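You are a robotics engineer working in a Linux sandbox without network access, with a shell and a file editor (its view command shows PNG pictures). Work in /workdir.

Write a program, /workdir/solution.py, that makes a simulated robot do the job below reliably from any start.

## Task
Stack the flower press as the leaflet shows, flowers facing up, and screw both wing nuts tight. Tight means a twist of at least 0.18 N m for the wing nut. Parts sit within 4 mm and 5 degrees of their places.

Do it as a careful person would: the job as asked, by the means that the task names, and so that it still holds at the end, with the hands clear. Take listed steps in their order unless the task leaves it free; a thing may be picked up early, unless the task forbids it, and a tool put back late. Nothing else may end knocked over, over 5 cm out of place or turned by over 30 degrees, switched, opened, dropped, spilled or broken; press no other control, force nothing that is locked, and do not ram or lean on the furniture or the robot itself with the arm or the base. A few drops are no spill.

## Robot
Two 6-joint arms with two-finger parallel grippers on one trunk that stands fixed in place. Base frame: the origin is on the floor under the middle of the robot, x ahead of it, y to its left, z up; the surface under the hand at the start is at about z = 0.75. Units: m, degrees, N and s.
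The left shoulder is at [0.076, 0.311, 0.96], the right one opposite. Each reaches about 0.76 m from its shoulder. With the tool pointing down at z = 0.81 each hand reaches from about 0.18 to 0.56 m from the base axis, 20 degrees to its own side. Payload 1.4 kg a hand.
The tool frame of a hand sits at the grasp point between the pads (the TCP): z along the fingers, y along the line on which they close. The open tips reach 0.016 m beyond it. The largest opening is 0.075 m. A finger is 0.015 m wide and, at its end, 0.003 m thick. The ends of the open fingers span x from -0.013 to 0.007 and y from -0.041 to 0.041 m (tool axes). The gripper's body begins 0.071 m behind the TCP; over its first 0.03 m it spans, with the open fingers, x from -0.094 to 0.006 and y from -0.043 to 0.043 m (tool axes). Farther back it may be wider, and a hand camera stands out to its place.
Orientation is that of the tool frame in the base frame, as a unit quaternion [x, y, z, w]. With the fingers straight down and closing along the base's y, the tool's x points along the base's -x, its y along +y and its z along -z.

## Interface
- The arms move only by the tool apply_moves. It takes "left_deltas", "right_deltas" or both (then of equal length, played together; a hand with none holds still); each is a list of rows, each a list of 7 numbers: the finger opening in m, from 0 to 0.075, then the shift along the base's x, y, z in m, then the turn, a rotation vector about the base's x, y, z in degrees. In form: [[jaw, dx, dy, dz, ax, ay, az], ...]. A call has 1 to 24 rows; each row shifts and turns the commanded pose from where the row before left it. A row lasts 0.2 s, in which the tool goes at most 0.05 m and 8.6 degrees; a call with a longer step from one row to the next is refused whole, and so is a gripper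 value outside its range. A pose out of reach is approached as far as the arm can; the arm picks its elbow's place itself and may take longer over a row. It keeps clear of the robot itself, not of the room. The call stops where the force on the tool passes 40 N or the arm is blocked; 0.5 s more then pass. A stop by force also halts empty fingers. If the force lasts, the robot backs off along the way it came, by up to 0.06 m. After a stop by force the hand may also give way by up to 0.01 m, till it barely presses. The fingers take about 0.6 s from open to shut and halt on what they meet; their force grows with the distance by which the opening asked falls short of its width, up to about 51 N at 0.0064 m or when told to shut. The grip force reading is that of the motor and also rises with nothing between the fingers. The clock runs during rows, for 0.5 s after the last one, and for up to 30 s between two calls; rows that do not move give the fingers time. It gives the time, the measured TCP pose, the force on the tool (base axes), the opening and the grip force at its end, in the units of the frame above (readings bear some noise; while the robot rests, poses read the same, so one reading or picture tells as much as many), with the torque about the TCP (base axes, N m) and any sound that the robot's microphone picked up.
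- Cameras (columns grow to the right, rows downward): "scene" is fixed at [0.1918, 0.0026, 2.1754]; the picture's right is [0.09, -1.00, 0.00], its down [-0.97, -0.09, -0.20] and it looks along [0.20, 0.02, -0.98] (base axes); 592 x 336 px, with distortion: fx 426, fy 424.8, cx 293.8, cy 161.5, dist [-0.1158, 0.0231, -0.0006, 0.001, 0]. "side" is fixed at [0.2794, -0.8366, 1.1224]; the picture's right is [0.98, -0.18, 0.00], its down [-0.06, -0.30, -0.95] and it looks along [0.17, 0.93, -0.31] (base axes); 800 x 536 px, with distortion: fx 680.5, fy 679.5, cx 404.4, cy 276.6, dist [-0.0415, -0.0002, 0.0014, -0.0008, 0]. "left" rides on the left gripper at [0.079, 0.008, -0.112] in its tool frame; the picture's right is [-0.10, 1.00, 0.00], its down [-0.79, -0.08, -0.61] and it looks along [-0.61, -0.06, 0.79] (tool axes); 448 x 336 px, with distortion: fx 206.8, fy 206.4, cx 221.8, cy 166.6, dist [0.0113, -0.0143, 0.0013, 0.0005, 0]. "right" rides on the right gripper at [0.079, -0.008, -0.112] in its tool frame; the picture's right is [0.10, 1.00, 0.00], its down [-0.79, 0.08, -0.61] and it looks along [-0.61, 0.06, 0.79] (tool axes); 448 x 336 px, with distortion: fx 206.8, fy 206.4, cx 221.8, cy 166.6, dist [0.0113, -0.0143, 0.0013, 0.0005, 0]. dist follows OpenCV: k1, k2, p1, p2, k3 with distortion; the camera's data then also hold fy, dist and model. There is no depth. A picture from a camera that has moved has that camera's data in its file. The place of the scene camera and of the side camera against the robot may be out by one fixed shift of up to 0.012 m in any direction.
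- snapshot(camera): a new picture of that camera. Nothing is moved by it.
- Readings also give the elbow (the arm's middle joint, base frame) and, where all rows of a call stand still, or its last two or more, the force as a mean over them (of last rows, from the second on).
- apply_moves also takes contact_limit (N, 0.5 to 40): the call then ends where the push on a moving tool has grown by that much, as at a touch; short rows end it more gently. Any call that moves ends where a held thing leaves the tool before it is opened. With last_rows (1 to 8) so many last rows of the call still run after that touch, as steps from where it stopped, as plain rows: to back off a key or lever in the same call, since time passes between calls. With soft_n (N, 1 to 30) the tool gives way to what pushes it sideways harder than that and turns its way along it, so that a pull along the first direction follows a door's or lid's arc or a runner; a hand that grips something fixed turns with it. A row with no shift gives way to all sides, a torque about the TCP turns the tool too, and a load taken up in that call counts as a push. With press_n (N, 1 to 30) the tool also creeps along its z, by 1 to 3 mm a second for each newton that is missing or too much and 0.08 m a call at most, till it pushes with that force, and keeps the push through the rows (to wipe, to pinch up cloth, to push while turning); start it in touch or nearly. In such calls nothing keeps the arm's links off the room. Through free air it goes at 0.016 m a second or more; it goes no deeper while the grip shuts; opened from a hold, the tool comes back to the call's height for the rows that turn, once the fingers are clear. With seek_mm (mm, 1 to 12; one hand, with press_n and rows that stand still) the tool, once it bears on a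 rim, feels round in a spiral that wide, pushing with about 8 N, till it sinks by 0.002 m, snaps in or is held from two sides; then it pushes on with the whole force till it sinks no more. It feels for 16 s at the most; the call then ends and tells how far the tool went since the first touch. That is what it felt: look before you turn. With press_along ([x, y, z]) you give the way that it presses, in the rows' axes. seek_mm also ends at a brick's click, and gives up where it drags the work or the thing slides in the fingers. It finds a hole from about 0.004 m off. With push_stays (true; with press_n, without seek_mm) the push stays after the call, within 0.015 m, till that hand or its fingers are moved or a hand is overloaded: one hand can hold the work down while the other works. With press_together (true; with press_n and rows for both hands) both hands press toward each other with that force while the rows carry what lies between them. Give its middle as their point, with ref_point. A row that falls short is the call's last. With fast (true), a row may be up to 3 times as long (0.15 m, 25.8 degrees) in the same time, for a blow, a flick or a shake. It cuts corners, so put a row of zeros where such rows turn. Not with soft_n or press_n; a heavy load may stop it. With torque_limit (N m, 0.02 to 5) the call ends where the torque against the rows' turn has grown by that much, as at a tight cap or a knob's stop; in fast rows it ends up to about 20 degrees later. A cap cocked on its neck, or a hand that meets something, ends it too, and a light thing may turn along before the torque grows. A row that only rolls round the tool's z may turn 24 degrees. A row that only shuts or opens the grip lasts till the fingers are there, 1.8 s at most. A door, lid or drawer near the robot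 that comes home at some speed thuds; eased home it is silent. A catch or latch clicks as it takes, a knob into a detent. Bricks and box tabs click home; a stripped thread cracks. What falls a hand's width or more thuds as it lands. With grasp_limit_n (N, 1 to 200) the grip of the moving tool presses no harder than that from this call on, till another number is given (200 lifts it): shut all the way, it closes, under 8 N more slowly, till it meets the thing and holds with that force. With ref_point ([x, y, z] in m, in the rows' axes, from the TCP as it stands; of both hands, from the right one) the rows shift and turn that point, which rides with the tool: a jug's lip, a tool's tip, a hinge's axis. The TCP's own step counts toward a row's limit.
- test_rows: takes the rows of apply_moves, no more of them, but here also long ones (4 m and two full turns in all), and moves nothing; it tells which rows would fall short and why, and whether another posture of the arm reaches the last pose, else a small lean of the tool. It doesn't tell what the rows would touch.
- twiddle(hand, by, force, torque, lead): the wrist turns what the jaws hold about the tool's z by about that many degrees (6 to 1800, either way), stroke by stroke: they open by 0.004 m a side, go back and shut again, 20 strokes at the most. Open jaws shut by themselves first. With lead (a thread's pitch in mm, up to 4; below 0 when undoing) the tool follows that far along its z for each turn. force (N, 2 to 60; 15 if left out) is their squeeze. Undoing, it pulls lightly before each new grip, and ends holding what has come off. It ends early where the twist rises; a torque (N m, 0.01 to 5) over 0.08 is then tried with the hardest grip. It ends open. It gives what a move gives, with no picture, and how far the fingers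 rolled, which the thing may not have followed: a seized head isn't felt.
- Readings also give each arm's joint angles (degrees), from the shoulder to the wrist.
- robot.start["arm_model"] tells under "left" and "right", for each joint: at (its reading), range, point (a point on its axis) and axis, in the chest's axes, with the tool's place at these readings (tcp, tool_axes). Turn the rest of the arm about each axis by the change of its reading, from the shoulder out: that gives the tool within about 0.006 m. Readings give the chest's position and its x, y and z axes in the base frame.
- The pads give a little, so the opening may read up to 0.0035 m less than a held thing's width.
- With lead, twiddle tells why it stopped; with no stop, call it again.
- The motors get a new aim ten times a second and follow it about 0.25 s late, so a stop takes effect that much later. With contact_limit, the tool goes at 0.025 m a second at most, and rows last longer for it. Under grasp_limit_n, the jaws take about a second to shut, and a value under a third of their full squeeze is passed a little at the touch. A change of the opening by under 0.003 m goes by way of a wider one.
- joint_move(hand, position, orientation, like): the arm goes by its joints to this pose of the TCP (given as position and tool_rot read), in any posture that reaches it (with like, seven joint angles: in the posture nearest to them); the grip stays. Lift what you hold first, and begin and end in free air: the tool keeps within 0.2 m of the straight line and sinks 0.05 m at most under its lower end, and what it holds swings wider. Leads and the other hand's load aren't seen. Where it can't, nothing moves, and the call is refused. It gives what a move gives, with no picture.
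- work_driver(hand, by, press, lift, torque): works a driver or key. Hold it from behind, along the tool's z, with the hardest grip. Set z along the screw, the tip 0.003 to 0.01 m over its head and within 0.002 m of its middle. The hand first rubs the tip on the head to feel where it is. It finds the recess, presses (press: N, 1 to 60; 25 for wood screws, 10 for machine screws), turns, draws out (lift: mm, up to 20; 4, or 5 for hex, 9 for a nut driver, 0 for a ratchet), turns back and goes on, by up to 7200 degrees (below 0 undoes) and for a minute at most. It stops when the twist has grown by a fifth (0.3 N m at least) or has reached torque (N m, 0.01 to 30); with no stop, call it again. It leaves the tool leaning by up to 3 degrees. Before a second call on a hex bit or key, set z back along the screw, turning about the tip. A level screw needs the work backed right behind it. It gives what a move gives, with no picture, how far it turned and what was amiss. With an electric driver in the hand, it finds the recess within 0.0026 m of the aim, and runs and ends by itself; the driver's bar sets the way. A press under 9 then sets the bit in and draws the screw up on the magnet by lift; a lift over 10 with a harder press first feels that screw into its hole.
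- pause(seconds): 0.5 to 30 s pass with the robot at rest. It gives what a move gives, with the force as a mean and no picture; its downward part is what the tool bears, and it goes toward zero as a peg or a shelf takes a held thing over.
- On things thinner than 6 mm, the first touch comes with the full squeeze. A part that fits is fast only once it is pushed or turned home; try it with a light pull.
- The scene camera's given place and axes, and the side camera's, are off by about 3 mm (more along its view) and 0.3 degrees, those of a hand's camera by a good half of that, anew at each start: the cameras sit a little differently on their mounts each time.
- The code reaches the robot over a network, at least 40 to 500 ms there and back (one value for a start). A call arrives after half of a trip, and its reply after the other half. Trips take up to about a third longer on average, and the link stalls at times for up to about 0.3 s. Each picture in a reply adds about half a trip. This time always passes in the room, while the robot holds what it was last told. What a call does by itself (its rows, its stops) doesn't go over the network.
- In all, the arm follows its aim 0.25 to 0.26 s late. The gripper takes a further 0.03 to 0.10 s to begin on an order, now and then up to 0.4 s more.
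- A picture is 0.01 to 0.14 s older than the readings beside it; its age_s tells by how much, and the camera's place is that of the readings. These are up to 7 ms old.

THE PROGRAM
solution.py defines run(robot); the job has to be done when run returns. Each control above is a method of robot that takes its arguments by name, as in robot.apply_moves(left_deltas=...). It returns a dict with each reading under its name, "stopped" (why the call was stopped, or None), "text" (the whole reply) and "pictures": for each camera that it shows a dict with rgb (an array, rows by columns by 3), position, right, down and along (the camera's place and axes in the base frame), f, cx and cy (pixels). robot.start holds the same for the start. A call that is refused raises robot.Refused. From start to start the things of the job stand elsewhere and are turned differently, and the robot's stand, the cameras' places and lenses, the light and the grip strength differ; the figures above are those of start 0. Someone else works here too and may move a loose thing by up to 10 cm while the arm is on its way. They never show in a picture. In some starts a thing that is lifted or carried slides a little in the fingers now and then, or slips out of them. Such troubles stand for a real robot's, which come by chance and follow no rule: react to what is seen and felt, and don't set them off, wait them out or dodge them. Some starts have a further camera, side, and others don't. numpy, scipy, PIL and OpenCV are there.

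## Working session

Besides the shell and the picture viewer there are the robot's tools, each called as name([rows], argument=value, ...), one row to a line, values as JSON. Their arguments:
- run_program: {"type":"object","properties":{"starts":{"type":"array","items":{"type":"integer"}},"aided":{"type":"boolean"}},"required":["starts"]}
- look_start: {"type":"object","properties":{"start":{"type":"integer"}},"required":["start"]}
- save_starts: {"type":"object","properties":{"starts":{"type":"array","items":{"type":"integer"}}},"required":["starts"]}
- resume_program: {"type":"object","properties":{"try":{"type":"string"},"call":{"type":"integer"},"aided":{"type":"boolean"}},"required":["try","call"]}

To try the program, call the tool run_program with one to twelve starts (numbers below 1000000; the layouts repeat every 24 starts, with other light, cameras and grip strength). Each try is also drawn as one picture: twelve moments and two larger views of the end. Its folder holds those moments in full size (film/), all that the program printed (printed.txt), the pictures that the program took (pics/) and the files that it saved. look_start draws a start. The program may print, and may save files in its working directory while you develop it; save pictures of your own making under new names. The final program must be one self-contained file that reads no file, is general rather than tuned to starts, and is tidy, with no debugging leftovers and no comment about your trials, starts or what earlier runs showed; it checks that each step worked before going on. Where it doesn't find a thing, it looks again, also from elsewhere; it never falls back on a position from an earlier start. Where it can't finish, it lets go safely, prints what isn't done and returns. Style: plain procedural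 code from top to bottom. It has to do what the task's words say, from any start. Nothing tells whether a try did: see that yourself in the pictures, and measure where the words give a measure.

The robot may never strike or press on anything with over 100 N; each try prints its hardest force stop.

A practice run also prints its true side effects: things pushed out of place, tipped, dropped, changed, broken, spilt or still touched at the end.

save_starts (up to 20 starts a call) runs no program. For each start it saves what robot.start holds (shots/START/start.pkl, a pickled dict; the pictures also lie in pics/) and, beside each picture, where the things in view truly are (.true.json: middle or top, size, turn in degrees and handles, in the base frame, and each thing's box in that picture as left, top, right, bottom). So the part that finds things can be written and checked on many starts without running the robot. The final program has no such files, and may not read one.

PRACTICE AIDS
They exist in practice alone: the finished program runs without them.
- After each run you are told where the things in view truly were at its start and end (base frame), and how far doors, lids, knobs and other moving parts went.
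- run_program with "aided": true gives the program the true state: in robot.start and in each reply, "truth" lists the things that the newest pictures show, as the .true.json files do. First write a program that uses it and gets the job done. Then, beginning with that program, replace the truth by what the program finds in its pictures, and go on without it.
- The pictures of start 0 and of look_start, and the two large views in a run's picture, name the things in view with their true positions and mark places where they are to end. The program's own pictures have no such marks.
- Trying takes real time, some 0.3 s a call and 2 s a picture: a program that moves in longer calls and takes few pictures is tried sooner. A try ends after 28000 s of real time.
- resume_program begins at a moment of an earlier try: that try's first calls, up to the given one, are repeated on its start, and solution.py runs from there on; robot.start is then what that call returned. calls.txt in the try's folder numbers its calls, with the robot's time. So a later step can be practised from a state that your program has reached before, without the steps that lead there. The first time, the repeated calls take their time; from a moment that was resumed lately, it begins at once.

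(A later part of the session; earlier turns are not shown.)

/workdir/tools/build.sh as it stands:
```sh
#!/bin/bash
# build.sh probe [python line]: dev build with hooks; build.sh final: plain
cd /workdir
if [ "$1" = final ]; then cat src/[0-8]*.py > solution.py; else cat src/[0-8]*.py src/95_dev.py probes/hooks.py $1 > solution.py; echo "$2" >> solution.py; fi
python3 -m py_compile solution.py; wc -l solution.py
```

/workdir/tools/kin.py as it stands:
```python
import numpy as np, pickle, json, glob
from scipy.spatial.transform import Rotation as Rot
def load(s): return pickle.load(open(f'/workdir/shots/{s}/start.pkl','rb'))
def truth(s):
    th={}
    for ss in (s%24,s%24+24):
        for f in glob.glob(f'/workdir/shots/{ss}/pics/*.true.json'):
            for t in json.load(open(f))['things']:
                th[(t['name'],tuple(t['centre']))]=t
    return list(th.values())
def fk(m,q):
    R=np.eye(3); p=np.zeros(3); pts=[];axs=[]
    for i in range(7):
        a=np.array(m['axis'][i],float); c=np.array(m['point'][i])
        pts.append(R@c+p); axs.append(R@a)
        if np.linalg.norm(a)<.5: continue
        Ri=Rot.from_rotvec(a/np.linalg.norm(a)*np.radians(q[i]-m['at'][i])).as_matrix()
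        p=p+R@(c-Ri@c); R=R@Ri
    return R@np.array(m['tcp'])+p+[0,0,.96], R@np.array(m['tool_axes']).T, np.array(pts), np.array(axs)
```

```bash
cd /workdir; cat src/25_table.py src/27_small.py src/30_calib.py
```

```text
def map_points(pixels):
    return np.asarray(pixels)[..., ::-1] * MAP_STEP + MAP_MIDDLE - np.array(MAP_SIZE) / 2


def map_grid():
    rows, columns = (round(size / MAP_STEP) + 1 for size in MAP_SIZE)
    x, y = np.moveaxis(map_points(np.dstack(np.meshgrid(np.arange(columns), np.arange(rows)))), -1, 0)
    return np.dstack([x, y, np.full(x.shape, TABLE)])


def disc(diameter):
    return cv2.getStructuringElement(cv2.MORPH_ELLIPSE, (int(diameter / MAP_STEP) | 1,) * 2)


def shade_and_tint(image):
    shade = np.log(image + 8)
    return shade.mean(-1), shade - shade.mean(-1, keepdims=True)


def oddness(image, ground):
    """How unlike its background each pixel is."""
    (shade, tint), (ground_shade, ground_tint) = shade_and_tint(image), shade_and_tint(ground)
    return np.hypot(shade - ground_shade, 3 * np.linalg.norm(tint - ground_tint, axis=-1))


def table_colour(view):
    """The map of a view, where it shows anything, and where that is of the table's colour."""
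    image, valid = table_map(view, TABLE + 0.005)
    image = cv2.GaussianBlur(image, (0, 0), 1)
    dark = light_and_dark(image, valid)[1]
    x, y, _ = np.moveaxis(map_grid(), -1, 0)
    tint = shade_and_tint(image)[1]
    usual = np.median(tint[dark & (np.abs(x - 0.52) < 0.16) & (np.abs(y) < 0.4)], axis=0)
    return image, valid, dark & (np.linalg.norm(tint - usual, axis=2) < 0.1)


def find_edges(view):
    """Note the table's near edge, and its left edge, where the wall stands."""
    _, valid, like_table = table_colour(view)
    labels, _ = ndimage.label(cv2.morphologyEx(like_table.astype(np.uint8), cv2.MORPH_OPEN, disc(0.016)))
    wide = (labels > 0) & (np.bincount(labels.ravel())[labels] * MAP_STEP ** 2 > 0.02)
    x, y, _ = np.moveaxis(map_grid(), -1, 0)
    across, along = np.abs(x - 0.56) < 0.18, (np.abs(y) > 0.15) & (np.abs(y + 0.06) < 0.36)
    state['wall'] = max(state['wall'], y[0, (wide & across).sum(0) > 0.35 * (valid & across).sum(0) + 10][-1])
    state['near_edge'] = x[(wide & along).sum(1) > 0.2 * (valid & along).sum(1) + 5, 0][0]


def odd_map(view):
    """How unlike bare table each place on the map looks; 1 where it is hidden or off the table."""
    image, valid, like_table = table_colour(view)
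    weight = cv2.GaussianBlur(like_table.astype(np.float32), (0, 0), 10) + 1e-6
    odd = oddness(image, cv2.GaussianBlur(image * like_table[..., None], (0, 0), 10) / weight[..., None])
    x, y, _ = np.moveaxis(map_grid(), -1, 0)
    odd[(weight < 0.05) | ~valid | (x < state['near_edge']) | (y > state['wall'] - 0.01)] = 1
    return np.minimum(odd, 1)


def footprint(part, margin):
    return depth_inside(part, map_grid()) > -margin


def round_nuts():
    """The places on the map where wing nuts are known to stand."""
    grid = map_grid()
    return np.any([np.linalg.norm(grid - nut['at'][:3, 3], axis=2) < 0.024 for nut in state['loose']['nut']], axis=0)


def bare_table(view):
    """Where a view shows bare table and no wing nut is known to stand."""
    bare = cv2.morphologyEx((odd_map(view) < 0.3).astype(np.uint8), cv2.MORPH_CLOSE, disc(0.007)) > 0
    return bare & ~round_nuts()


def free_places(kind, bare, least):
    """Poses for a part on the bare table, and the gap that each leaves to other things."""
    room = cv2.distanceTransform(bare.astype(np.uint8), cv2.DIST_L2, 3) * MAP_STEP
    middles = map_grid()[::3, ::4][room[::3, ::4] > SIZE[kind][1] / 2 + least]
    middles = middles[middles[:, 0] < 0.66] + [0, 0, SIZE[kind][2]]
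    points = face_points({'kind': kind, 'at': np.eye(4)}, count=(15, 5))
    places, gaps = [], []
    for yaw in range(0, 180, 6):
        gap = sample(room, map_pixels(middles[:, None] + apply(turn(yaw), points)), cv2.BORDER_CONSTANT).min(1)
        poses = np.tile(turn(yaw), ((gap > least).sum(), 1, 1))
        poses[:, :3, 3] = middles[gap > least]
        places.append(poses)
        gaps.append(gap[gap > least])
    return np.concatenate(places), np.concatenate(gaps)


# ---------------------------------------------------------------- seeing washers and wing nuts

def circle(radius, z=0.0, count=24):
    angles = np.arange(count) * 2 * np.pi / count
    return np.c_[radius * np.cos(angles), radius * np.sin(angles), np.full(count, z)]


def solids(kind):
    """The convex bodies of a washer or a wing nut; z counts from the top of the ring."""
    radius, _, height = RINGS[kind]
    wing = np.array([(x, y, z) for x, z in WING for y in (-0.00125, 0.00125)])
    return [np.r_[circle(radius), circle(radius, -height)]] + ([wing, wing * [-1, 1, 1]] if kind == 'nut' else [])


def on_level(view, point, z):
    """Where the camera's ray through a point meets a height."""
    eye = view['at'][:3, 3]
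    return eye + (point - eye) * (z - eye[2]) / (point[2] - eye[2])


def peaks_of(scores, least, apart):
    peaks = np.argwhere((scores > least) & (scores == cv2.dilate(scores, np.ones((apart, apart)))))
    return sorted(peaks, key=lambda peak: -scores[tuple(peak)])


def ring_scores(view, kind, frame, size, step):
    """How well the edges round each place on a frame's xy plane follow the two circles of a ring."""
    margin = round(0.014 / step)
    image, valid = from_above(view, frame, np.array(size) + 2 * margin * step, step)
    shade, tint = shade_and_tint(image)
    colour = cv2.GaussianBlur(np.dstack([shade, 2 * tint]), (0, 0), 0.0004 / step)
    slope = (np.gradient(colour, axis=0) + 1j * np.gradient(colour, axis=1)) * 0.001 / step
    power = cv2.GaussianBlur((np.abs(slope) ** 2).sum(-1), (0, 0), 0.001 / step)
    field = (slope ** 2).sum(-1) * valid / (power + 0.04 ** 2)
    x, y = np.mgrid[-margin:margin + 1, -margin:margin + 1] * step
    outer, inner = (np.exp(-((np.hypot(x, y) - radius) / max(step, 0.0005)) ** 2) for radius in RINGS[kind][:2])
    kernel = np.exp(2j * np.arctan2(y, x)) * (0.65 * outer / outer.sum() + 0.35 * inner / inner.sum())
    scores = cv2.filter2D(field.real, -1, kernel.real) + cv2.filter2D(field.imag, -1, kernel.imag)
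    return scores[margin:-margin, margin:-margin]


def ring_near(view, kind, frame, reach):
    """The likeliest ring near the origin of a frame, on its xy plane."""
    step = 0.00025
    scores = ring_scores(view, kind, frame, (2 * reach, 2 * reach), step)
    cell = np.array(np.unravel_index(scores.argmax(), scores.shape))
    return {'kind': kind, 'at': frame @ shift(*cell * step - reach), 'fit': scores.max()}


def find_washers(view, frame, size):
    step = 0.001
    scores = ring_scores(view, 'washer', frame, size, step)
    return [ring_near(view, 'washer', frame @ shift(*peak * step - np.array(size) / 2), 0.002)
            for peak in peaks_of(scores, 0.3, 19)[:8]]


def brass(view):
    """The view as one channel that is high for brass, and low for grey, for red and for the orange of wood."""
    red, green, blue = np.moveaxis(np.log(view['image'] + 8), -1, 0)
    return {**view, 'image': green - blue - 1.1 * (red - green)}


def nut_silhouette(eye, yaw, step, size):
    """What an eye sees of a wing nut at the origin, laid on the xy plane."""
    image = np.zeros((round(size / step) + 1,) * 2, np.uint8)
    for body in solids('nut'):
        body = apply(turn(yaw), body)
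        flat = eye[:2] + (body[:, :2] - eye[:2]) * eye[2] / (eye[2] - body[:, 2:])
        hull = cv2.convexHull(((flat[:, ::-1] + size / 2) / step * 16).astype(np.int32))
        cv2.fillConvexPoly(image, hull, 255, shift=4)
    return cv2.GaussianBlur(image.astype(np.float32), (0, 0), np.linalg.norm(eye) / 200 / step)


def nut_near(view, frame, reach, step=0.0005):
    """The likeliest wing nut near the origin of a frame, with the top of its boss on the xy plane."""
    size = 0.044
    image, valid = from_above(brass(view), frame, (size + 2 * reach,) * 2, step)
    image = np.clip(image - float(np.percentile([0, *image[valid]], 65)), 0, 0.3)
    eye = apply(inverse(frame), view['at'][:3, 3])
    scores = np.array([cv2.matchTemplate(image, nut_silhouette(eye, yaw, step, size), cv2.TM_CCOEFF_NORMED)
                       for yaw in range(0, 180, 6)])
    yaw, *cell = np.unravel_index(scores.argmax(), scores.shape)
    return {'kind': 'nut', 'at': frame @ shift(*np.array(cell) * step - reach) @ turn(6 * yaw), 'fit': scores.max()}


def find_nuts(view, frame, size):
    step = 0.002
    image, valid = from_above(brass(view), frame, size, step)
    image = cv2.GaussianBlur(image, (0, 0), 2)
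    xx, yy, xy = (cv2.Sobel(image, -1, *order) for order in ((2, 0), (0, 2), (1, 1)))
    blobs = (-(xx + yy) / 2 - np.hypot((xx - yy) / 2, xy)) * cv2.erode(valid.astype(np.uint8), np.ones((9, 9)))
    return [nut_near(view, frame @ shift(*peak * step - np.array(size) / 2), 0.008)
            for peak in peaks_of(blobs, 0.05, 15)[:12]]


def round_on_wood(view, point, radius, reach):
    """The middle of a grey or dark disc on wood near a point, told by its rim on the camera's side, and its fit."""
    red, _, blue = np.moveaxis(np.log(view['image'] + 8), -1, 0)
    rim = circle(1, count=48)
    rim = rim[rim @ (view['at'][:3, 3] - point) > -0.2 * distance(view['at'], shift(*point))]
    for step, span in ((0.0005, reach), (0.000125, 0.0005)):
        steps = np.arange(-span, span + step / 2, step)
        middles = point + [(x, y, 0) for x in steps for y in steps]
        inside, outside = (project(view, middles[:, None] + rim * (radius + gap)) for gap in (-0.0007, 0.0007))
        contrasts = np.tanh((sample(2 * red - blue, outside) - sample(2 * red - blue, inside)) / 0.7)
        fits = np.where(seen(view, inside) & seen(view, outside), contrasts, 0.1).mean(1)
        point = middles[fits.argmax()]
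    return point, fits.max()


# ---------------------------------------------------------------- calibration

def sighting(hand, point, heading, pitch, stand_off):
    """The tool pose from which the camera has a point in the free part of its picture."""
    tool = hang(heading, pitch)
    tool[:3, 3] = point - apply(tool @ state['mount'][hand], np.array([0, -0.38, 0.92]) * stand_off)
    return tool


def viewpoint(hand, point, heading, pitch, stand_off):
    """A sighting with a heading that counts from the arm's direction, as nearly as the arm reaches it."""
    polar = to_polar(hand, sighting(hand, point, azimuth_of(hand, shift(*point)) + heading, pitch, stand_off))
    polar[2:4] = max(polar[2], TABLE + 0.08), np.clip(polar[3], -100, 100)
    pose = within_reach(hand, from_polar(hand, polar), 15)
    return shift(y=min(wall_gap(pose) - 0.02, 0)) @ pose


def adjust(sightings, parts, guess):
    """Fit the errors of both arms and the scene camera, and the parts' places, to all sightings."""
    count = len(ERROR_SPREAD)
    spreads = np.concatenate([ERROR_SPREAD, ERROR_SPREAD, spread(9, 0.35), [0.3]]
                             + [spread([20, 20, 0.2], [0.03, 0.03, 5])] * len(parts)
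                             + [spread(0.6, 0.1)] * len(sightings))
    own = {'left': np.arange(count), 'right': np.arange(count) + count, 'scene': np.arange(7) + 2 * count}
    first_part = 2 * count + 7
    x = np.r_[guess, np.zeros(len(spreads) - len(guess))]

    def camera_pose(view, values):
        hand, errors = view['camera'], values[:-6]
        if hand not in SIDE:
            return view['given'] @ twist(errors[:6]) @ twist(values[-6:])
        return camera_on(hand, true_pose(hand, view['reading'], errors), errors) @ twist(values[-6:])

    for rounds in range(3):
        normal, pull = np.diag(spreads ** -2.0), -x / spreads ** 2
        for number, (view, fits) in enumerate(sightings):
            columns = np.r_[own[view['camera']], first_part + 6 * (len(parts) + number) + np.arange(6)]
            camera = camera_pose(view, x[columns])
            if rounds == 0:
                view['slopes'] = np.array([untwist(inverse(camera) @ camera_pose(view, x[columns] + step)) / 1e-5
                                           for step in np.eye(len(columns)) * 1e-5]).T
            for index, fit in fits.items():
                part_columns = first_part + 6 * index + np.arange(6)
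                relative = inverse(camera) @ parts[index]['at'] @ twist(x[part_columns])
                slopes, ones, misses = fit['equations'][:, :6], fit['equations'][:, 6], fit['equations'][:, 7]
                misses = misses - slopes @ untwist(inverse(fit['at']) @ view['at'] @ relative)
                misses -= ones * (x[columns[-7]] - view['bloom'])
                rows = np.zeros((len(misses), len(x)))
                rows[:, columns] = -slopes @ adjoint(inverse(relative)) @ view['slopes']
                rows[:, part_columns], rows[:, columns[-7]] = slopes, ones
                fresh = rounds == 0 and number == len(sightings) - 1
                weight = 1 if fresh else 1 / (1 + misses @ misses / (ones @ ones))
                normal += weight * rows.T @ rows
                pull += weight * rows.T @ misses
        x += np.linalg.solve(normal, pull)
    for hand in SIDE:
        state['errors'][hand] = x[own[hand]]
        state['shift'][hand] = arm_shift(hand, x[own[hand]])
    state['scene_twist'] = x[own['scene'][:6]]
    return x, [{**part, 'at': part['at'] @ twist(x[first_part + 6 * i:][:6])} for i, part in enumerate(parts)]


def sight_parts(view, parts, covers):
    """Each part's own fit in a view whose place is unsure."""
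    near = {i: part for i, part in enumerate(parts) if seen(view, project(view, face_points(part))).mean() > 0.2}
    best = {}
    for freedom in (spread(4, 1.2), spread(8, 3), spread(16, 2), spread(12, 4)):
        if len(best) >= 0.6 * len(near):
            break
        correction = search(view, near.values(), view['tool'], freedom)
        bare = without(view, *(apply(correction, body) for body in covers))
        fits = {i: refine(bare, {**part, 'at': correction @ part['at']}, spread(3, 1.2)) for i, part in near.items()}
        best = max(best, {i: fit for i, fit in fits.items() if sound(fit)}, key=len)
    return best


def calibrate(scene, parts):
    """The joints read some degrees off: learn by how much, from pictures of the parts that lie flat."""
    flat = [part for part in parts if part['kind'] != 'board' and not part['covered']]
    covers = [corners(part, 0.008) for part in parts if part['kind'] == 'board']
    sightings = [(scene, dict(enumerate(flat)))]
    guess, placed = adjust(sightings, flat, [])
    base = next(part for part in flat if part['kind'] == 'base')['at'][:3, 3]
    for hand in SIDE:
        own = sorted((part['at'] for part in flat if part['kind'] != 'base' and part['at'][1, 3] * SIDE[hand] > 0),
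                     key=lambda pose: radius_of(hand, pose))
        own = [pose[:3, 3] for pose in own] or [base]
        near, middle, far = own[0], np.mean(own, axis=0), own[-1]
        good = 0
        for point, heading, pitch, stand_off in [
                (middle, 0, 10, 0.33), (near, 85, 0, 0.28), (near, 70, 25, 0.2), (far, 0, 30, 0.24), (near, 0, 0, 0.2),
                (near, -75, 20, 0.2), (middle, -85, 0, 0.28), (base, -45, 10, 0.27), (base, 0, 28, 0.22),
                (base, 45, 10, 0.25)]:
            travel(hand, viewpoint(hand, point, heading * SIDE[hand], pitch, stand_off), settle=3)
            view = take_view(hand)
            fits = sight_parts(view, placed, covers)
            if fits:
                sightings.append((view, fits))
                guess, placed = adjust(sightings, flat, guess)
                good += 1
        park(hand)
        if good < 6:
            raise Trouble(f'the {hand} camera sees too little of the parts')
```

```bash
cd /workdir; rm -rf /tmp/src_040; cp -r src /tmp/src_040; tools/build.sh final; cp solution.py /tmp/final_040.py; python3 - <<'E'
import builtins,dis,types
src=open('solution.py').read(); g={}; exec(compile(src,'s','exec'),g)
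def walk(c):
    for i in dis.get_instructions(c):
        if i.opname in('LOAD_GLOBAL',) and i.argval not in g and not hasattr(builtins,i.argval): print('undefined',i.argval,c.co_name)
    for k in c.co_consts:
        if isinstance(k,types.CodeType): walk(k)
walk(compile(src,'s','exec'))
E
grep -nE "open\(|pickle|truth|say\(|DEV" solution.py; grep -n "print(" solution.py
```

```text
2221 solution.py
786:def footprint(part, margin):
1401:    places, gaps = free_places('base', bare | round_nuts() | footprint(base_part(), 0.012), 0.011)
1913:    free = (room > 0.035) & footprint(press, 0.2) & ~footprint(press, 0.06) & ~footprint(base_part(), 0.05)
2080:            print(f'A wing nut is tight: the wrist reads {torques[-1]:.2f} N m')
2166:        clear_board(board, bare & ~footprint({'kind': 'base', 'at': goal}, 0.02))
2191:        print(f"While laying down the {held['kind']}: {trouble}")
2217:                print(f'While {name}: {trouble}')
2220:            print('Not done:', ', '.join(name for name, *_ in steps[number:]))
```

run_program(starts=[54,55,56,57,58,59])

```text
start 54: the program ran to its end; ended at 2205 s after 1112 calls; force stops 0; side effects: none; picture: runs/040_start54/film.png
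truly, at the start (base frame, m): press base middle [0.489, 0.057, 0.778], turned -117.0 degrees; corrugated spacer middle [0.266, 0.34, 0.763], turned -89.0 degrees; pink flower blotter middle [0.408, -0.197, 0.763], turned -87.0 degrees; corrugated spacer middle [0.353, 0.341, 0.763], turned -89.0 degrees; yellow flower blotter middle [0.582, -0.19, 0.763], turned -87.0 degrees; corrugated spacer middle [0.44, 0.342, 0.763], turned -89.0 degrees; blue flower blotter middle [0.322, -0.201, 0.763], turned -87.0 degrees; corrugated spacer middle [0.527, 0.342, 0.763], turned -89.0 degrees; press board middle [0.437, -0.179, 0.77], turned -37.0 degrees; washer middle [0.294, 0.03, 0.764], turned -81.0 degrees; washer middle [0.302, -0.021, 0.764], turned -81.0 degrees; wing nut middle [0.625, 0.206, 0.758], turned -14.0 degrees; wing nut middle [0.356, 0.027, 0.758], turned -129.0 degrees; washer rest middle [0.298, 0.004, 0.756], turned -81.0 degrees; drying rest middle [0.397, 0.341, 0.756], turned -89.0 degrees; drying rest middle [0.452, -0.195, 0.756], turned -87.0 degrees
truly, at the end (base frame, m): press base middle [0.446, 0.016, 0.778], turned -105.0 degrees; corrugated spacer middle [0.445, 0.015, 0.766], turned 74.0 degrees; pink flower blotter middle [0.445, 0.017, 0.769], turned -106.0 degrees; corrugated spacer middle [0.445, 0.016, 0.771], turned 74.0 degrees; yellow flower blotter middle [0.445, 0.016, 0.774], turned -106.0 degrees; corrugated spacer middle [0.444, 0.015, 0.776], turned 74.0 degrees; blue flower blotter middle [0.446, 0.017, 0.779], turned -106.0 degrees; corrugated spacer middle [0.445, 0.015, 0.781], turned 74.0 degrees; press board middle [0.445, 0.016, 0.789], turned 74.0 degrees; washer middle [0.468, 0.098, 0.795], turned 164.0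 degrees; washer middle [0.423, -0.066, 0.795], turned -7.0 degrees; wing nut middle [0.468, 0.098, 0.805], turned 175.0 degrees; wing nut middle [0.423, -0.066, 0.805], turned -118.0 degrees; drying rest middle [0.397, 0.341, 0.756], turned -89.0 degrees
While stacking the spacer: the left arm was stopped: stopped in row 6 (left hand): the held thing left the tool; the commanded pose is now the measured one
A wing nut is tight: the wrist reads 0.54 N m
A wing nut is tight: the wrist reads 0.53 N m
A wing nut is tight: the wrist reads 0.46 N m
A wing nut is tight: the wrist reads 0.67 N m

start 55: the program ran to its end; ended at 2028 s after 1070 calls; force stops 0; side effects: none; picture: runs/040_start55/film.png
truly, at the start (base frame, m): press base middle [0.553, 0.0, 0.778], turned 14.0 degrees; corrugated spacer middle [0.405, 0.213, 0.763], turned -88.0 degrees; pink flower blotter middle [0.43, -0.277, 0.763], turned -87.0 degrees; corrugated spacer middle [0.492, 0.216, 0.763], turned -88.0 degrees; yellow flower blotter middle [0.605, -0.27, 0.77], turned -88.0 degrees; corrugated spacer middle [0.579, 0.219, 0.763], turned -88.0 degrees; blue flower blotter middle [0.343, -0.281, 0.763], turned -87.0 degrees; corrugated spacer middle [0.666, 0.222, 0.763], turned -88.0 degrees; press board middle [0.585, -0.356, 0.767], turned -139.0 degrees; washer middle [0.344, 0.001, 0.764], turned -106.0 degrees; washer middle [0.33, -0.05, 0.764], turned -106.0 degrees; wing nut middle [0.291, 0.075, 0.758], turned -31.0 degrees; wing nut middle [0.341, -0.128, 0.758], turned 165.0 degrees; washer rest middle [0.337, -0.024, 0.756], turned -106.0 degrees; drying rest middle [0.474, -0.275, 0.756], turned -87.0 degrees; drying rest middle [0.535, 0.218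, 0.756], turned -88.0 degrees
truly, at the end (base frame, m): press base middle [0.432, -0.03, 0.778], turned 97.0 degrees; corrugated spacer middle [0.431, -0.032, 0.766], turned -83.0 degrees; pink flower blotter middle [0.433, -0.031, 0.769], turned -83.0 degrees; corrugated spacer middle [0.432, -0.03, 0.771], turned -83.0 degrees; yellow flower blotter middle [0.433, -0.03, 0.774], turned -82.0 degrees; corrugated spacer middle [0.433, -0.031, 0.776], turned -82.0 degrees; blue flower blotter middle [0.433, -0.029, 0.779], turned -83.0 degrees; corrugated spacer middle [0.432, -0.031, 0.781], turned -83.0 degrees; press board middle [0.432, -0.03, 0.789], turned -83.0 degrees; washer middle [0.422, 0.054, 0.795], turned 174.0 degrees; washer middle [0.443, -0.115, 0.795], turned 9.0 degrees; wing nut middle [0.421, 0.054, 0.805], turned -8.0 degrees; wing nut middle [0.443, -0.115, 0.805], turned -121.0 degrees; drying rest middle [0.474, -0.275, 0.756], turned -87.0 degrees; drying rest middle [0.535, 0.218, 0.756], turned -88.0 degrees
A wing nut is tight: the wrist reads 0.50 N m
A wing nut is tight: the wrist reads 0.57 N m
A wing nut is tight: the wrist reads 0.52 N m
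A wing nut is tight: the wrist reads 0.52 N m

start 56: the program ran to its end; ended at 3077 s after 1382 calls; force stops 0; side effects: none; picture: runs/040_start56/film.png
truly, at the start (base frame, m): press base middle [0.604, 0.035, 0.778], turned -87.0 degrees; corrugated spacer middle [0.407, 0.251, 0.763], turned -85.0 degrees; pink flower blotter middle [0.574, -0.213, 0.763], turned -83.0 degrees; corrugated spacer middle [0.494, 0.259, 0.763], turned -85.0 degrees; yellow flower blotter middle [0.747, -0.192, 0.763], turned -83.0 degrees; corrugated spacer middle [0.58, 0.267, 0.763], turned -85.0 degrees; blue flower blotter middle [0.488, -0.224, 0.763], turned -83.0 degrees; corrugated spacer middle [0.667, 0.276, 0.763], turned -85.0 degrees; press board middle [0.487, -0.209, 0.77], turned -109.0 degrees; washer middle [0.4, 0.104, 0.764], turned -71.0 degrees; washer middle [0.417, 0.055, 0.764], turned -71.0 degrees; wing nut middle [0.745, 0.022, 0.758], turned 161.0 degrees; wing nut middle [0.485, 0.014, 0.758], turned 68.0 degrees; washer rest middle [0.408, 0.08, 0.756], turned -71.0 degrees; drying rest middle [0.537, 0.263, 0.756], turned -85.0 degrees
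truly, at the end (base frame, m): press base middle [0.473, -0.004, 0.778], turned -103.0 degrees; corrugated spacer middle [0.472, -0.005, 0.766], turned -103.0 degrees; pink flower blotter middle [0.474, -0.004, 0.769], turned -103.0 degrees; corrugated spacer middle [0.472, -0.005, 0.771], turned -103.0 degrees; yellow flower blotter middle [0.472, -0.003, 0.774], turned -103.0 degrees; corrugated spacer middle [0.473, -0.004, 0.776], turned -104.0 degrees; blue flower blotter middle [0.472, -0.003, 0.779], turned -104.0 degrees; corrugated spacer middle [0.473, -0.005, 0.781], turned -104.0 degrees; press board middle [0.473, -0.005, 0.789], turned -104.0 degrees; washer middle [0.453, -0.087, 0.795], turned -8.0 degrees; washer middle [0.492, 0.078, 0.795], turned -153.0 degrees; wing nut middle [0.493, 0.079, 0.805], turned 172.0 degrees; wing nut middle [0.453, -0.086, 0.805], turned 47.0 degrees
While putting on a washer: the washer does not go on the bolt
While putting on a washer: the fingers missed the washer
A wing nut is tight: the wrist reads 0.50 N m
While screwing on a wing nut: the fingers missed the nut
A wing nut is tight: the wrist reads 0.47 N m
A wing nut is tight: the wrist reads 0.56 N m
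A wing nut is tight: the wrist reads 0.69 N m

start 57: the program ran to its end; ended at 1301 s after 660 calls; force stops 0; side effects: none; picture: runs/040_start57/film.png
truly, at the start (base frame, m): press base middle [0.459, -0.041, 0.778], turned -121.0 degrees; corrugated spacer middle [0.304, 0.209, 0.763], turned -88.0 degrees; pink flower blotter middle [0.417, -0.361, 0.763], turned -85.0 degrees; corrugated spacer middle [0.391, 0.211, 0.763], turned -88.0 degrees; yellow flower blotter middle [0.59, -0.346, 0.773], turned -84.0 degrees; corrugated spacer middle [0.478, 0.214, 0.763], turned -88.0 degrees; blue flower blotter middle [0.33, -0.369, 0.763], turned -85.0 degrees; corrugated spacer middle [0.564, 0.217, 0.763], turned -88.0 degrees; press board middle [0.63, -0.421, 0.766], turned -8.0 degrees; washer middle [0.31, 0.051, 0.764], turned -89.0 degrees; washer middle [0.311, -0.001, 0.764], turned -89.0 degrees; wing nut middle [0.327, -0.167, 0.758], turned 178.0 degrees; wing nut middle [0.611, 0.042, 0.758], turned -155.0 degrees; washer rest middle [0.311, 0.025, 0.756], turned -89.0 degrees; drying rest middle [0.434, 0.213, 0.756], turned -88.0 degrees; drying rest middle [0.46, -0.357, 0.756], turned -85.0 degrees
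truly, at the end (base frame, m): press base middle [0.382, -0.032, 0.778], turned -80.0 degrees; corrugated spacer middle [0.381, -0.033, 0.766], turned -80.0 degrees; pink flower blotter middle [0.383, -0.032, 0.769], turned 100.0 degrees; corrugated spacer middle [0.382, -0.033, 0.771], turned -79.0 degrees; yellow flower blotter middle [0.382, -0.033, 0.774], turned 101.0 degrees; corrugated spacer middle [0.383, -0.032, 0.776], turned -80.0 degrees; blue flower blotter middle [0.383, -0.031, 0.778], turned 100.0 degrees; corrugated spacer middle [0.383, -0.033, 0.781], turned -80.0 degrees; press board middle [0.381, -0.031, 0.788], turned 100.0 degrees; washer middle [0.307, 0.05, 0.764], turned -82.0 degrees; washer middle [0.316, -0.002, 0.764], turned -80.0 degrees; wing nut middle [0.327, -0.167, 0.758], turned 178.0 degrees; wing nut middle [0.513, 0.161, 0.758], turned -128.0 degrees; washer rest middle [0.31, 0.024, 0.756], turned -82.0 degrees; drying rest middle [0.425, 0.231, 0.756], turned -81.0 degrees; drying rest middle [0.46, -0.357, 0.756], turned -85.0 degrees
While stacking the board: the fingers missed the plate
While stacking the board: the base is not where it was seen
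While putting on a washer: the fingers missed the washer
While putting on a washer: the fingers missed the washer
While putting on a washer: the fingers do not touch at the height they should
While putting on a washer: the fingers do not touch at the height they should
While putting on a washer: the fingers do not touch at the height they should
While putting on a washer: the fingers do not touch at the height they should
While putting on a washer: the fingers do not touch at the height they should
Not done: putting on a washer, putting on a washer, screwing on a wing nut, screwing on a wing nut, trying a wing nut again, trying a wing nut again, taking the left hand away, taking the right hand away

start 58: the program ran to its end; ended at 358 s after 187 calls; force stops 0; side effects: none; picture: runs/040_start58/film.png
truly, at the start (base frame, m): press base middle [0.6, 0.167, 0.778], turned -95.0 degrees; corrugated spacer middle [0.376, 0.398, 0.763], turned -87.0 degrees; pink flower blotter middle [0.461, -0.094, 0.763], turned -88.0 degrees; corrugated spacer middle [0.462, 0.403, 0.763], turned -87.0 degrees; yellow flower blotter middle [0.635, -0.087, 0.763], turned -88.0 degrees; corrugated spacer middle [0.549, 0.408, 0.763], turned -87.0 degrees; blue flower blotter middle [0.374, -0.097, 0.763], turned -88.0 degrees; corrugated spacer middle [0.636, 0.413, 0.763], turned -87.0 degrees; press board middle [0.44, -0.132, 0.77], turned 94.0 degrees; washer middle [0.38, 0.257, 0.764], turned -116.0 degrees; washer middle [0.357, 0.21, 0.764], turned -116.0 degrees; wing nut middle [0.417, 0.052, 0.758], turned 34.0 degrees; wing nut middle [0.476, 0.09, 0.758], turned 167.0 degrees; washer rest middle [0.369, 0.233, 0.756], turned -116.0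 degrees; drying rest middle [0.506, 0.405, 0.756], turned -87.0 degrees; drying rest middle [0.505, -0.092, 0.756], turned -88.0 degrees
truly, at the end (base frame, m): press base middle [0.6, 0.167, 0.778], turned -95.0 degrees; corrugated spacer middle [0.376, 0.398, 0.763], turned -87.0 degrees; pink flower blotter middle [0.461, -0.094, 0.763], turned -87.0 degrees; corrugated spacer middle [0.462, 0.403, 0.763], turned -87.0 degrees; yellow flower blotter middle [0.635, -0.087, 0.763], turned -88.0 degrees; corrugated spacer middle [0.549, 0.408, 0.763], turned -87.0 degrees; blue flower blotter middle [0.374, -0.097, 0.763], turned -88.0 degrees; corrugated spacer middle [0.636, 0.413, 0.763], turned -87.0 degrees; press board middle [0.453, -0.374, 0.756], turned 0.0 degrees; washer middle [0.38, 0.257, 0.764], turned -116.0 degrees; washer middle [0.357, 0.21, 0.764], turned -116.0 degrees; wing nut middle [0.417, 0.052, 0.758], turned 34.0 degrees; wing nut middle [0.476, 0.09, 0.758], turned 167.0 degrees; washer rest middle [0.369, 0.233, 0.756], turned -116.0 degrees; drying rest middle [0.506, 0.405, 0.756], turned -87.0 degrees
While placing the base: matmul: Input operand 1 has a mismatch in its core dimension 0, with gufunc signature (n?,k),(k,m?)->(n?,m?) (size 4 is different from 1)
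While placing the base: matmul: Input operand 1 has a mismatch in its core dimension 0, with gufunc signature (n?,k),(k,m?)->(n?,m?) (size 4 is different from 1)
While placing the base: matmul: Input operand 1 has a mismatch in its core dimension 0, with gufunc signature (n?,k),(k,m?)->(n?,m?) (size 4 is different from 1)
While placing the base: matmul: Input operand 1 has a mismatch in its core dimension 0, with gufunc signature (n?,k),(k,m?)->(n?,m?) (size 4 is different from 1)
While placing the base: matmul: Input operand 1 has a mismatch in its core dimension 0, with gufunc signature (n?,k),(k,m?)->(n?,m?) (size 4 is different from 1)
While placing the base: matmul: Input operand 1 has a mismatch in its core dimension 0, with gufunc signature (n?,k),(k,m?)->(n?,m?) (size 4 is different from 1)
While placing the base: matmul: Input operand 1 has a mismatch in its core dimension 0, with gufunc signature (n?,k),(k,m?)->(n?,m?) (size 4 is different from 1)
Not done: placing the base, stacking the spacer, checking the spacer, stacking the pink, checking the pink, stacking the spacer, checking the spacer, stacking the yellow, checking the yellow, stacking the spacer, checking the spacer, stacking the blue, checking the blue, stacking the spacer, checking the spacer, stacking the board, checking the board, putting on a washer, putting on a washer, screwing on a wing nut, screwing on a wing nut, trying a wing nut again, trying a wing nut again, taking the left hand away, taking the right hand away

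start 59: the program ran to its end; ended at 2320 s after 1127 calls; force stops 0; side effects: none; picture: runs/040_start59/film.png
truly, at the start (base frame, m): press base middle [0.505, -0.027, 0.778], turned 92.0 degrees; corrugated spacer middle [0.4, 0.239, 0.763], turned -81.0 degrees; pink flower blotter middle [0.466, -0.346, 0.763], turned -106.0 degrees; corrugated spacer middle [0.486, 0.252, 0.763], turned -81.0 degrees; yellow flower blotter middle [0.633, -0.395, 0.763], turned -106.0 degrees; corrugated spacer middle [0.572, 0.265, 0.763], turned -81.0 degrees; blue flower blotter middle [0.382, -0.322, 0.763], turned -106.0 degrees; corrugated spacer middle [0.658, 0.278, 0.763], turned -81.0 degrees; press board middle [0.521, -0.403, 0.77], turned -29.0 degrees; washer middle [0.381, -0.123, 0.764], turned -114.0 degrees; washer middle [0.359, -0.17, 0.764], turned -114.0 degrees; wing nut middle [0.623, 0.067, 0.758], turned -72.0 degrees; wing nut middle [0.416, -0.055, 0.758], turned 149.0 degrees; washer rest middle [0.37, -0.146, 0.756], turned -114.0 degrees; drying rest middle [0.508, -0.358, 0.756], turned -106.0 degrees; drying rest middle [0.529, 0.258, 0.756], turned -81.0 degrees
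truly, at the end (base frame, m): press base middle [0.326, 0.016, 0.778], turned 85.0 degrees; corrugated spacer middle [0.326, 0.015, 0.766], turned -95.0 degrees; pink flower blotter middle [0.326, 0.015, 0.769], turned -95.0 degrees; corrugated spacer middle [0.326, 0.015, 0.771], turned -95.0 degrees; yellow flower blotter middle [0.327, 0.016, 0.774], turned -95.0 degrees; corrugated spacer middle [0.327, 0.015, 0.776], turned -95.0 degrees; blue flower blotter middle [0.327, 0.016, 0.779], turned -95.0 degrees; corrugated spacer middle [0.325, 0.015, 0.781], turned -95.0 degrees; press board middle [0.326, 0.016, 0.789], turned 85.0 degrees; washer middle [0.334, 0.1, 0.795], turned 176.0 degrees; washer middle [0.319, -0.069, 0.795], turned 2.0 degrees; wing nut middle [0.333, 0.1, 0.805], turned -9.0 degrees; wing nut middle [0.319, -0.069, 0.805], turned -116.0 degrees; drying rest middle [0.529, 0.258, 0.756], turned -81.0 degrees; drying rest middle [0.508, -0.358, 0.756], turned -106.0 degrees; washer rest middle [0.37, -0.146, 0.756], turned -114.0 degrees
A wing nut is tight: the wrist reads 0.50 N m
A wing nut is tight: the wrist reads 0.47 N m
A wing nut is tight: the wrist reads 0.54 N m
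A wing nut is tight: the wrist reads 0.51 N m
```

```bash
cd /workdir; ls runs/040_start58/pics | tail -12 | tr '\n' ' '; echo; ls runs/040_start57/pics | grep png | tail -62 | tr '\n' ' '; echo; cat tools/dev.py; cat tools/pics.py; head -c 900 runs/040_start57/pics/$(ls runs/040_start57/pics | grep json | tail -1)
```

```text
193_scene.json 193_scene.png 200_scene.json 200_scene.png 201_scene.json 201_scene.png 202_scene.json 202_scene.png 205_left.json 205_left.png 208_scene.json 208_scene.png 
425_left.png 426_right.png 430_scene.png 432_right.png 444_scene.png 445_scene.png 448_right.png 454_right.png 457_left.png 460_right.png 461_right.png 463_right.png 464_left.png 481_scene.png 482_scene.png 485_right.png 492_right.png 495_left.png 498_right.png 499_right.png 501_right.png 502_left.png 504_right.png 506_right.png 509_right.png 510_right.png 511_left.png 514_right.png 515_left.png 519_right.png 520_left.png 525_left.png 529_right.png 535_left.png 537_left.png 542_right.png 549_right.png 564_scene.png 567_right.png 572_left.png 577_right.png 585_right.png 600_scene.png 603_right.png 605_right.png 607_right.png 621_scene.png 624_right.png 626_right.png 628_right.png 643_scene.png 646_right.png 648_right.png 651_right.png 665_scene.png 668_right.png 670_right.png 672_right.png 686_scene.png 689_right.png 691_right.png 693_right.png 
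import sys,glob,time,pickle,json; sys.path.insert(0,'/workdir/tools')
import kin
def source(): return ''.join(open(f).read() for f in sorted(glob.glob('/workdir/src/[0-8]*.py')))
def kind_of(t):
    n=t['name']; return n.split()[0] if 'blotter' in n else 'rest' if n=='drying rest' else 'wrest' if n=='washer rest' else n.split()[-1]
class Fake:
    class Refused(Exception): pass
    def __init__(s,start): s.start=start
    def snapshot(s,camera): return s.start
def overlay(G,view,parts,scale=2,colour=(0,0,255),im=None):
    import cv2,numpy as np
    if im is None:
        im=view['image'][...,::-1].copy(); im[view['clear']<.5]*=.6; im=cv2.resize(im.astype(np.uint8),None,fx=scale,fy=scale,interpolation=cv2.INTER_CUBIC)
    for p in parts:
        for u in G['project'](view,G['apply'](p['at'],G['outline'](p['kind'])[0])):
            if abs(u).max()<3000: cv2.circle(im,tuple((((u+.5)*scale-.5)*16).astype(int)),16,colour,-1,cv2.LINE_AA,4)
    return im
class Rep:
    """replay log entries"""
    def __init__(s,G,run):
        s.G=G; s.run=run; d=pickle.load(open(f'/workdir/runs/{run}/log.pkl','rb')); s.L=d['log']; s.start=kin.load(0); G['begin'](s); G['state']['mount']=d['mount']
    def view(s,i):
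        G=s.G; st=G['state']; e=s.e=s.L[i]; s.i=i; st['reply']=e['r']; st['errors']=e['errors']; st['scene_twist']=e['scene_twist']; st.update(e.get('extra',{}))
        st['shift']={h:G['arm_shift'](h,st['errors'][h]) for h in st['errors']}
        return G['take_view'](e['cam'])
    def call(s,c): return s.view([i for i,e in enumerate(s.L) if e['call']==c][0])
    def snapshot(s,camera): return {'pictures':{camera:{**s.e['pic'],'rgb':rgb_of(s.run,s.i)}}}
def rgb_of(run,i):
    import cv2,os
    fs=sorted((f for f in glob.glob(f'/workdir/runs/{run}/pics/*.png') if '/000_' not in f),key=lambda n:int(os.path.basename(n).split('_')[0]))
    return cv2.imread(fs[i])[...,::-1]
import sys,pickle,numpy as np,cv2
# pics.py run cols scale idx...
run,cols,sc=sys.argv[1],int(sys.argv[2]),float(sys.argv[3]); L=pickle.load(open(f'/workdir/runs/{run}/log.pkl','rb'))['log']
idx=[]
for a in sys.argv[4:]:
    if ':' in a: idx+=list(range(len(L)))[slice(*[int(x) if x else None for x in a.split(':')])]
    elif a[0]=='c': lo,hi=(a[1:].split('-')*2)[:2]; idx+=[i for i,e in enumerate(L) if int(lo)<=e['call']<=int(hi)]
    else: idx.append(int(a)%len(L))
ims=[]
for i in idx:
    im=cv2.resize(__import__('dev').rgb_of(run,i)[...,::-1],(int(448*sc),int(336*sc)),interpolation=cv2.INTER_CUBIC if sc>1 else cv2.INTER_AREA)
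    cv2.putText(im,'%d c%d %s %s'%(i,L[i]['call'],L[i]['cam'][0],L[i]['tag']),(3,im.shape[0]-5),0,.45,(0,255,255),1); ims.append(im)
while len(ims)%cols: ims.append(ims[0]*0)
cv2.imwrite('/workdir/view/a.png',np.vstack([np.hstack(ims[i:i+cols]) for i in range(0,len(ims),cols)]))
{"position": [0.2374, -0.022, 0.9455], "right": [-0.2473, 0.9688, 0.0175], "down": [0.7649, 0.1841, 0.6174], "along": [0.5948, 0.1659, -0.7865], "f": 206.8, "cx": 221.8, "cy": 166.6, "fy": 206.4, "dist": [0.0113, -0.0143, 0.0013, 0.0005, 0], "model": "radial", "age_s": 0.047}
```

View /workdir/runs/040_start57/film.png

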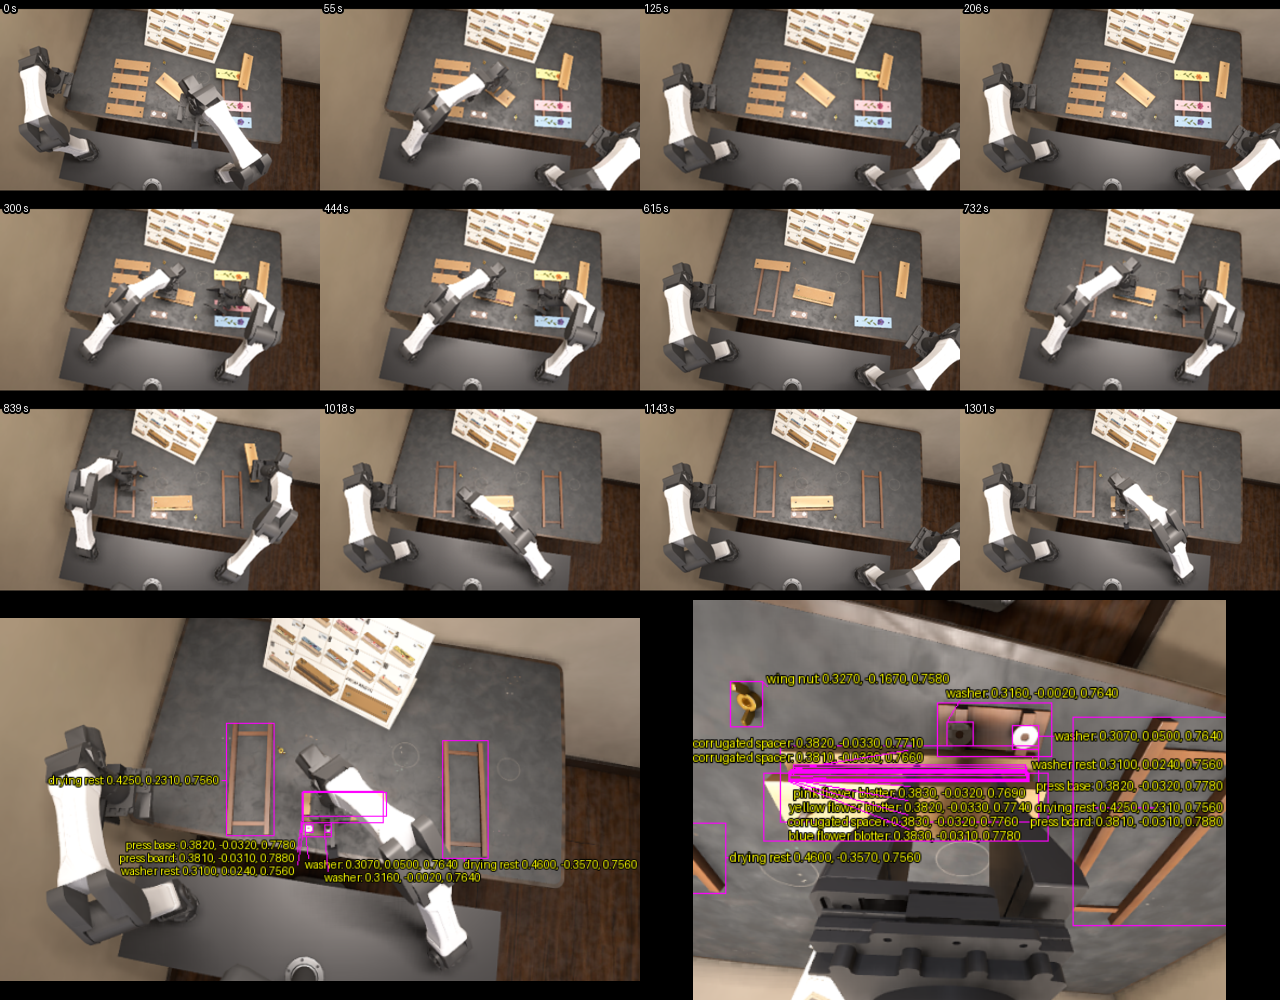

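View /workdir/runs/040_start58/film.png

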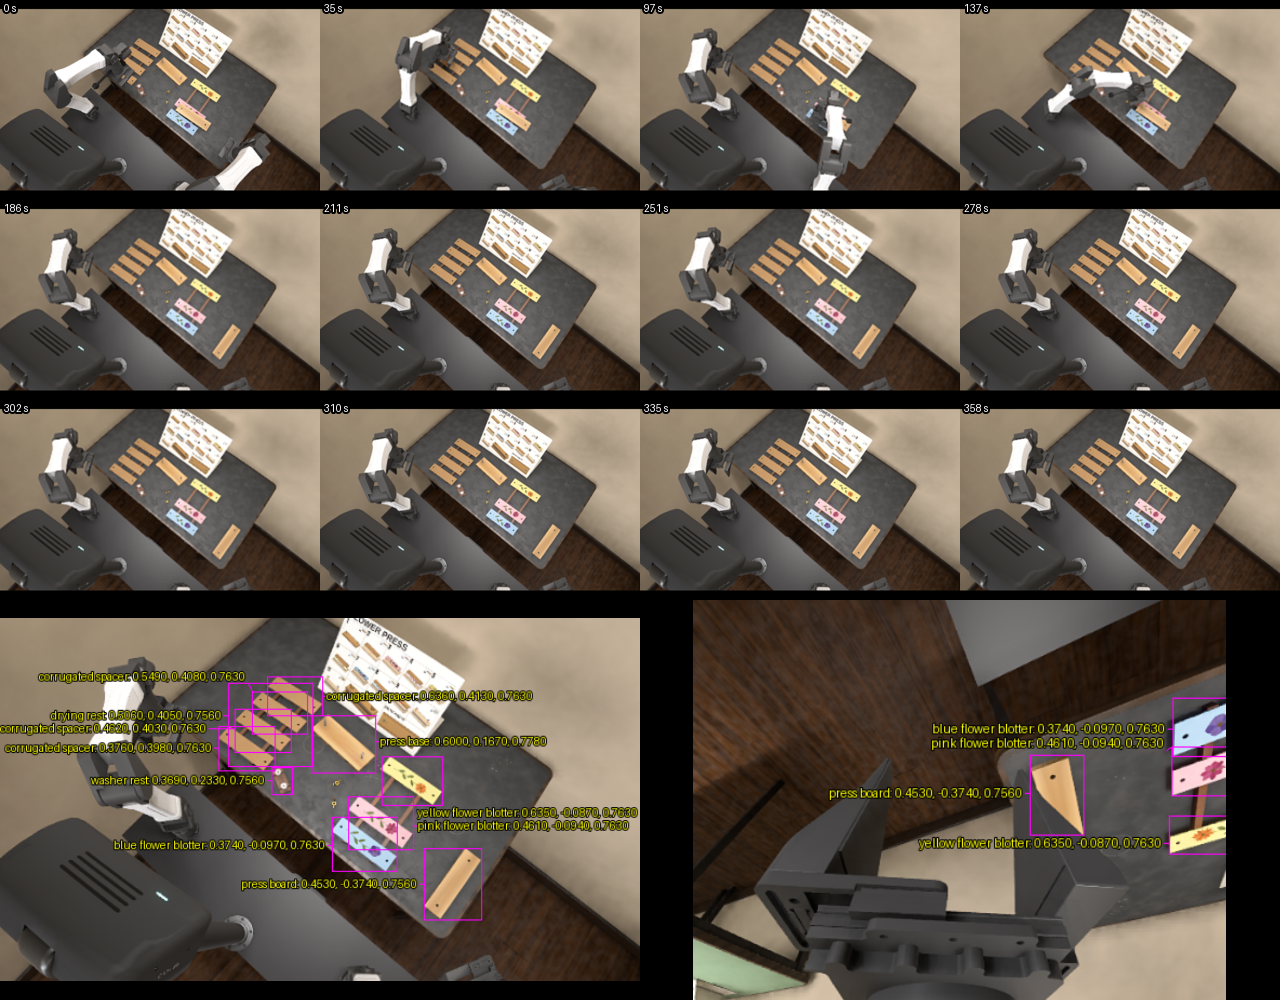

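```bash
cd /workdir; cat > /tmp/m.py <<'E'
import sys,cv2,numpy as np,glob,json
run=sys.argv[1]; cols=int(sys.argv[2]); ims=[]
for n in sys.argv[3:]:
    f=glob.glob(f'/workdir/runs/{run}/pics/{int(n):03d}_*.png')[0]; im=cv2.resize(cv2.imread(f),(448,336)); j=json.load(open(f[:-3]+'json'))
    cv2.putText(im,f.split('/')[-1][:-4]+str(np.round(j['position'],3)),(3,330),0,.45,(0,255,255),1); ims.append(im)
while len(ims)%cols: ims.append(ims[0]*0)
cv2.imwrite('/workdir/view/a.png',np.vstack([np.hstack(ims[i:i+cols]) for i in range(0,len(ims),cols)]))
E
python3 /tmp/m.py 040_start57 4 535 537 542 549 567 572 577 585 603 605 607 628; sed -n '505,575p' runs/040_start57/calls.txt | awk '{printf "%s:%s ",$1,substr($4,1,1)}'; ls runs/*/ -d | grep -E "start(9|33|10|34)/"
```

```text
505:a 506:a 507:s 508:a 509:a 510:a 511:a 512:a 513:a 514:a 515:a 516:a 517:a 518:a 519:a 520:a 521:s 522:a 523:a 524:s 525:a 526:a 527:a 528:a 529:s 530:a 531:a 532:a 533:a 534:s 535:a 536:a 537:a 538:a 539:a 540:a 541:a 542:s 543:a 544:a 545:a 546:a 547:a 548:a 549:a 550:a 551:a 552:a 553:a 554:a 555:a 556:s 557:a 558:a 559:s 560:a 561:s 562:a 563:s 564:a 565:a 566:a 567:a 568:a 569:a 570:a 571:a 572:a 573:a 574:a 575:a runs/004_start10/
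runs/005_start10/
runs/006_start10/
runs/007_start10/
runs/008_start10/
runs/009_start10/
runs/010_start10/
runs/013_start10/
runs/021_start10/
runs/021_start9/
runs/032_start33/
runs/032_start34/
```

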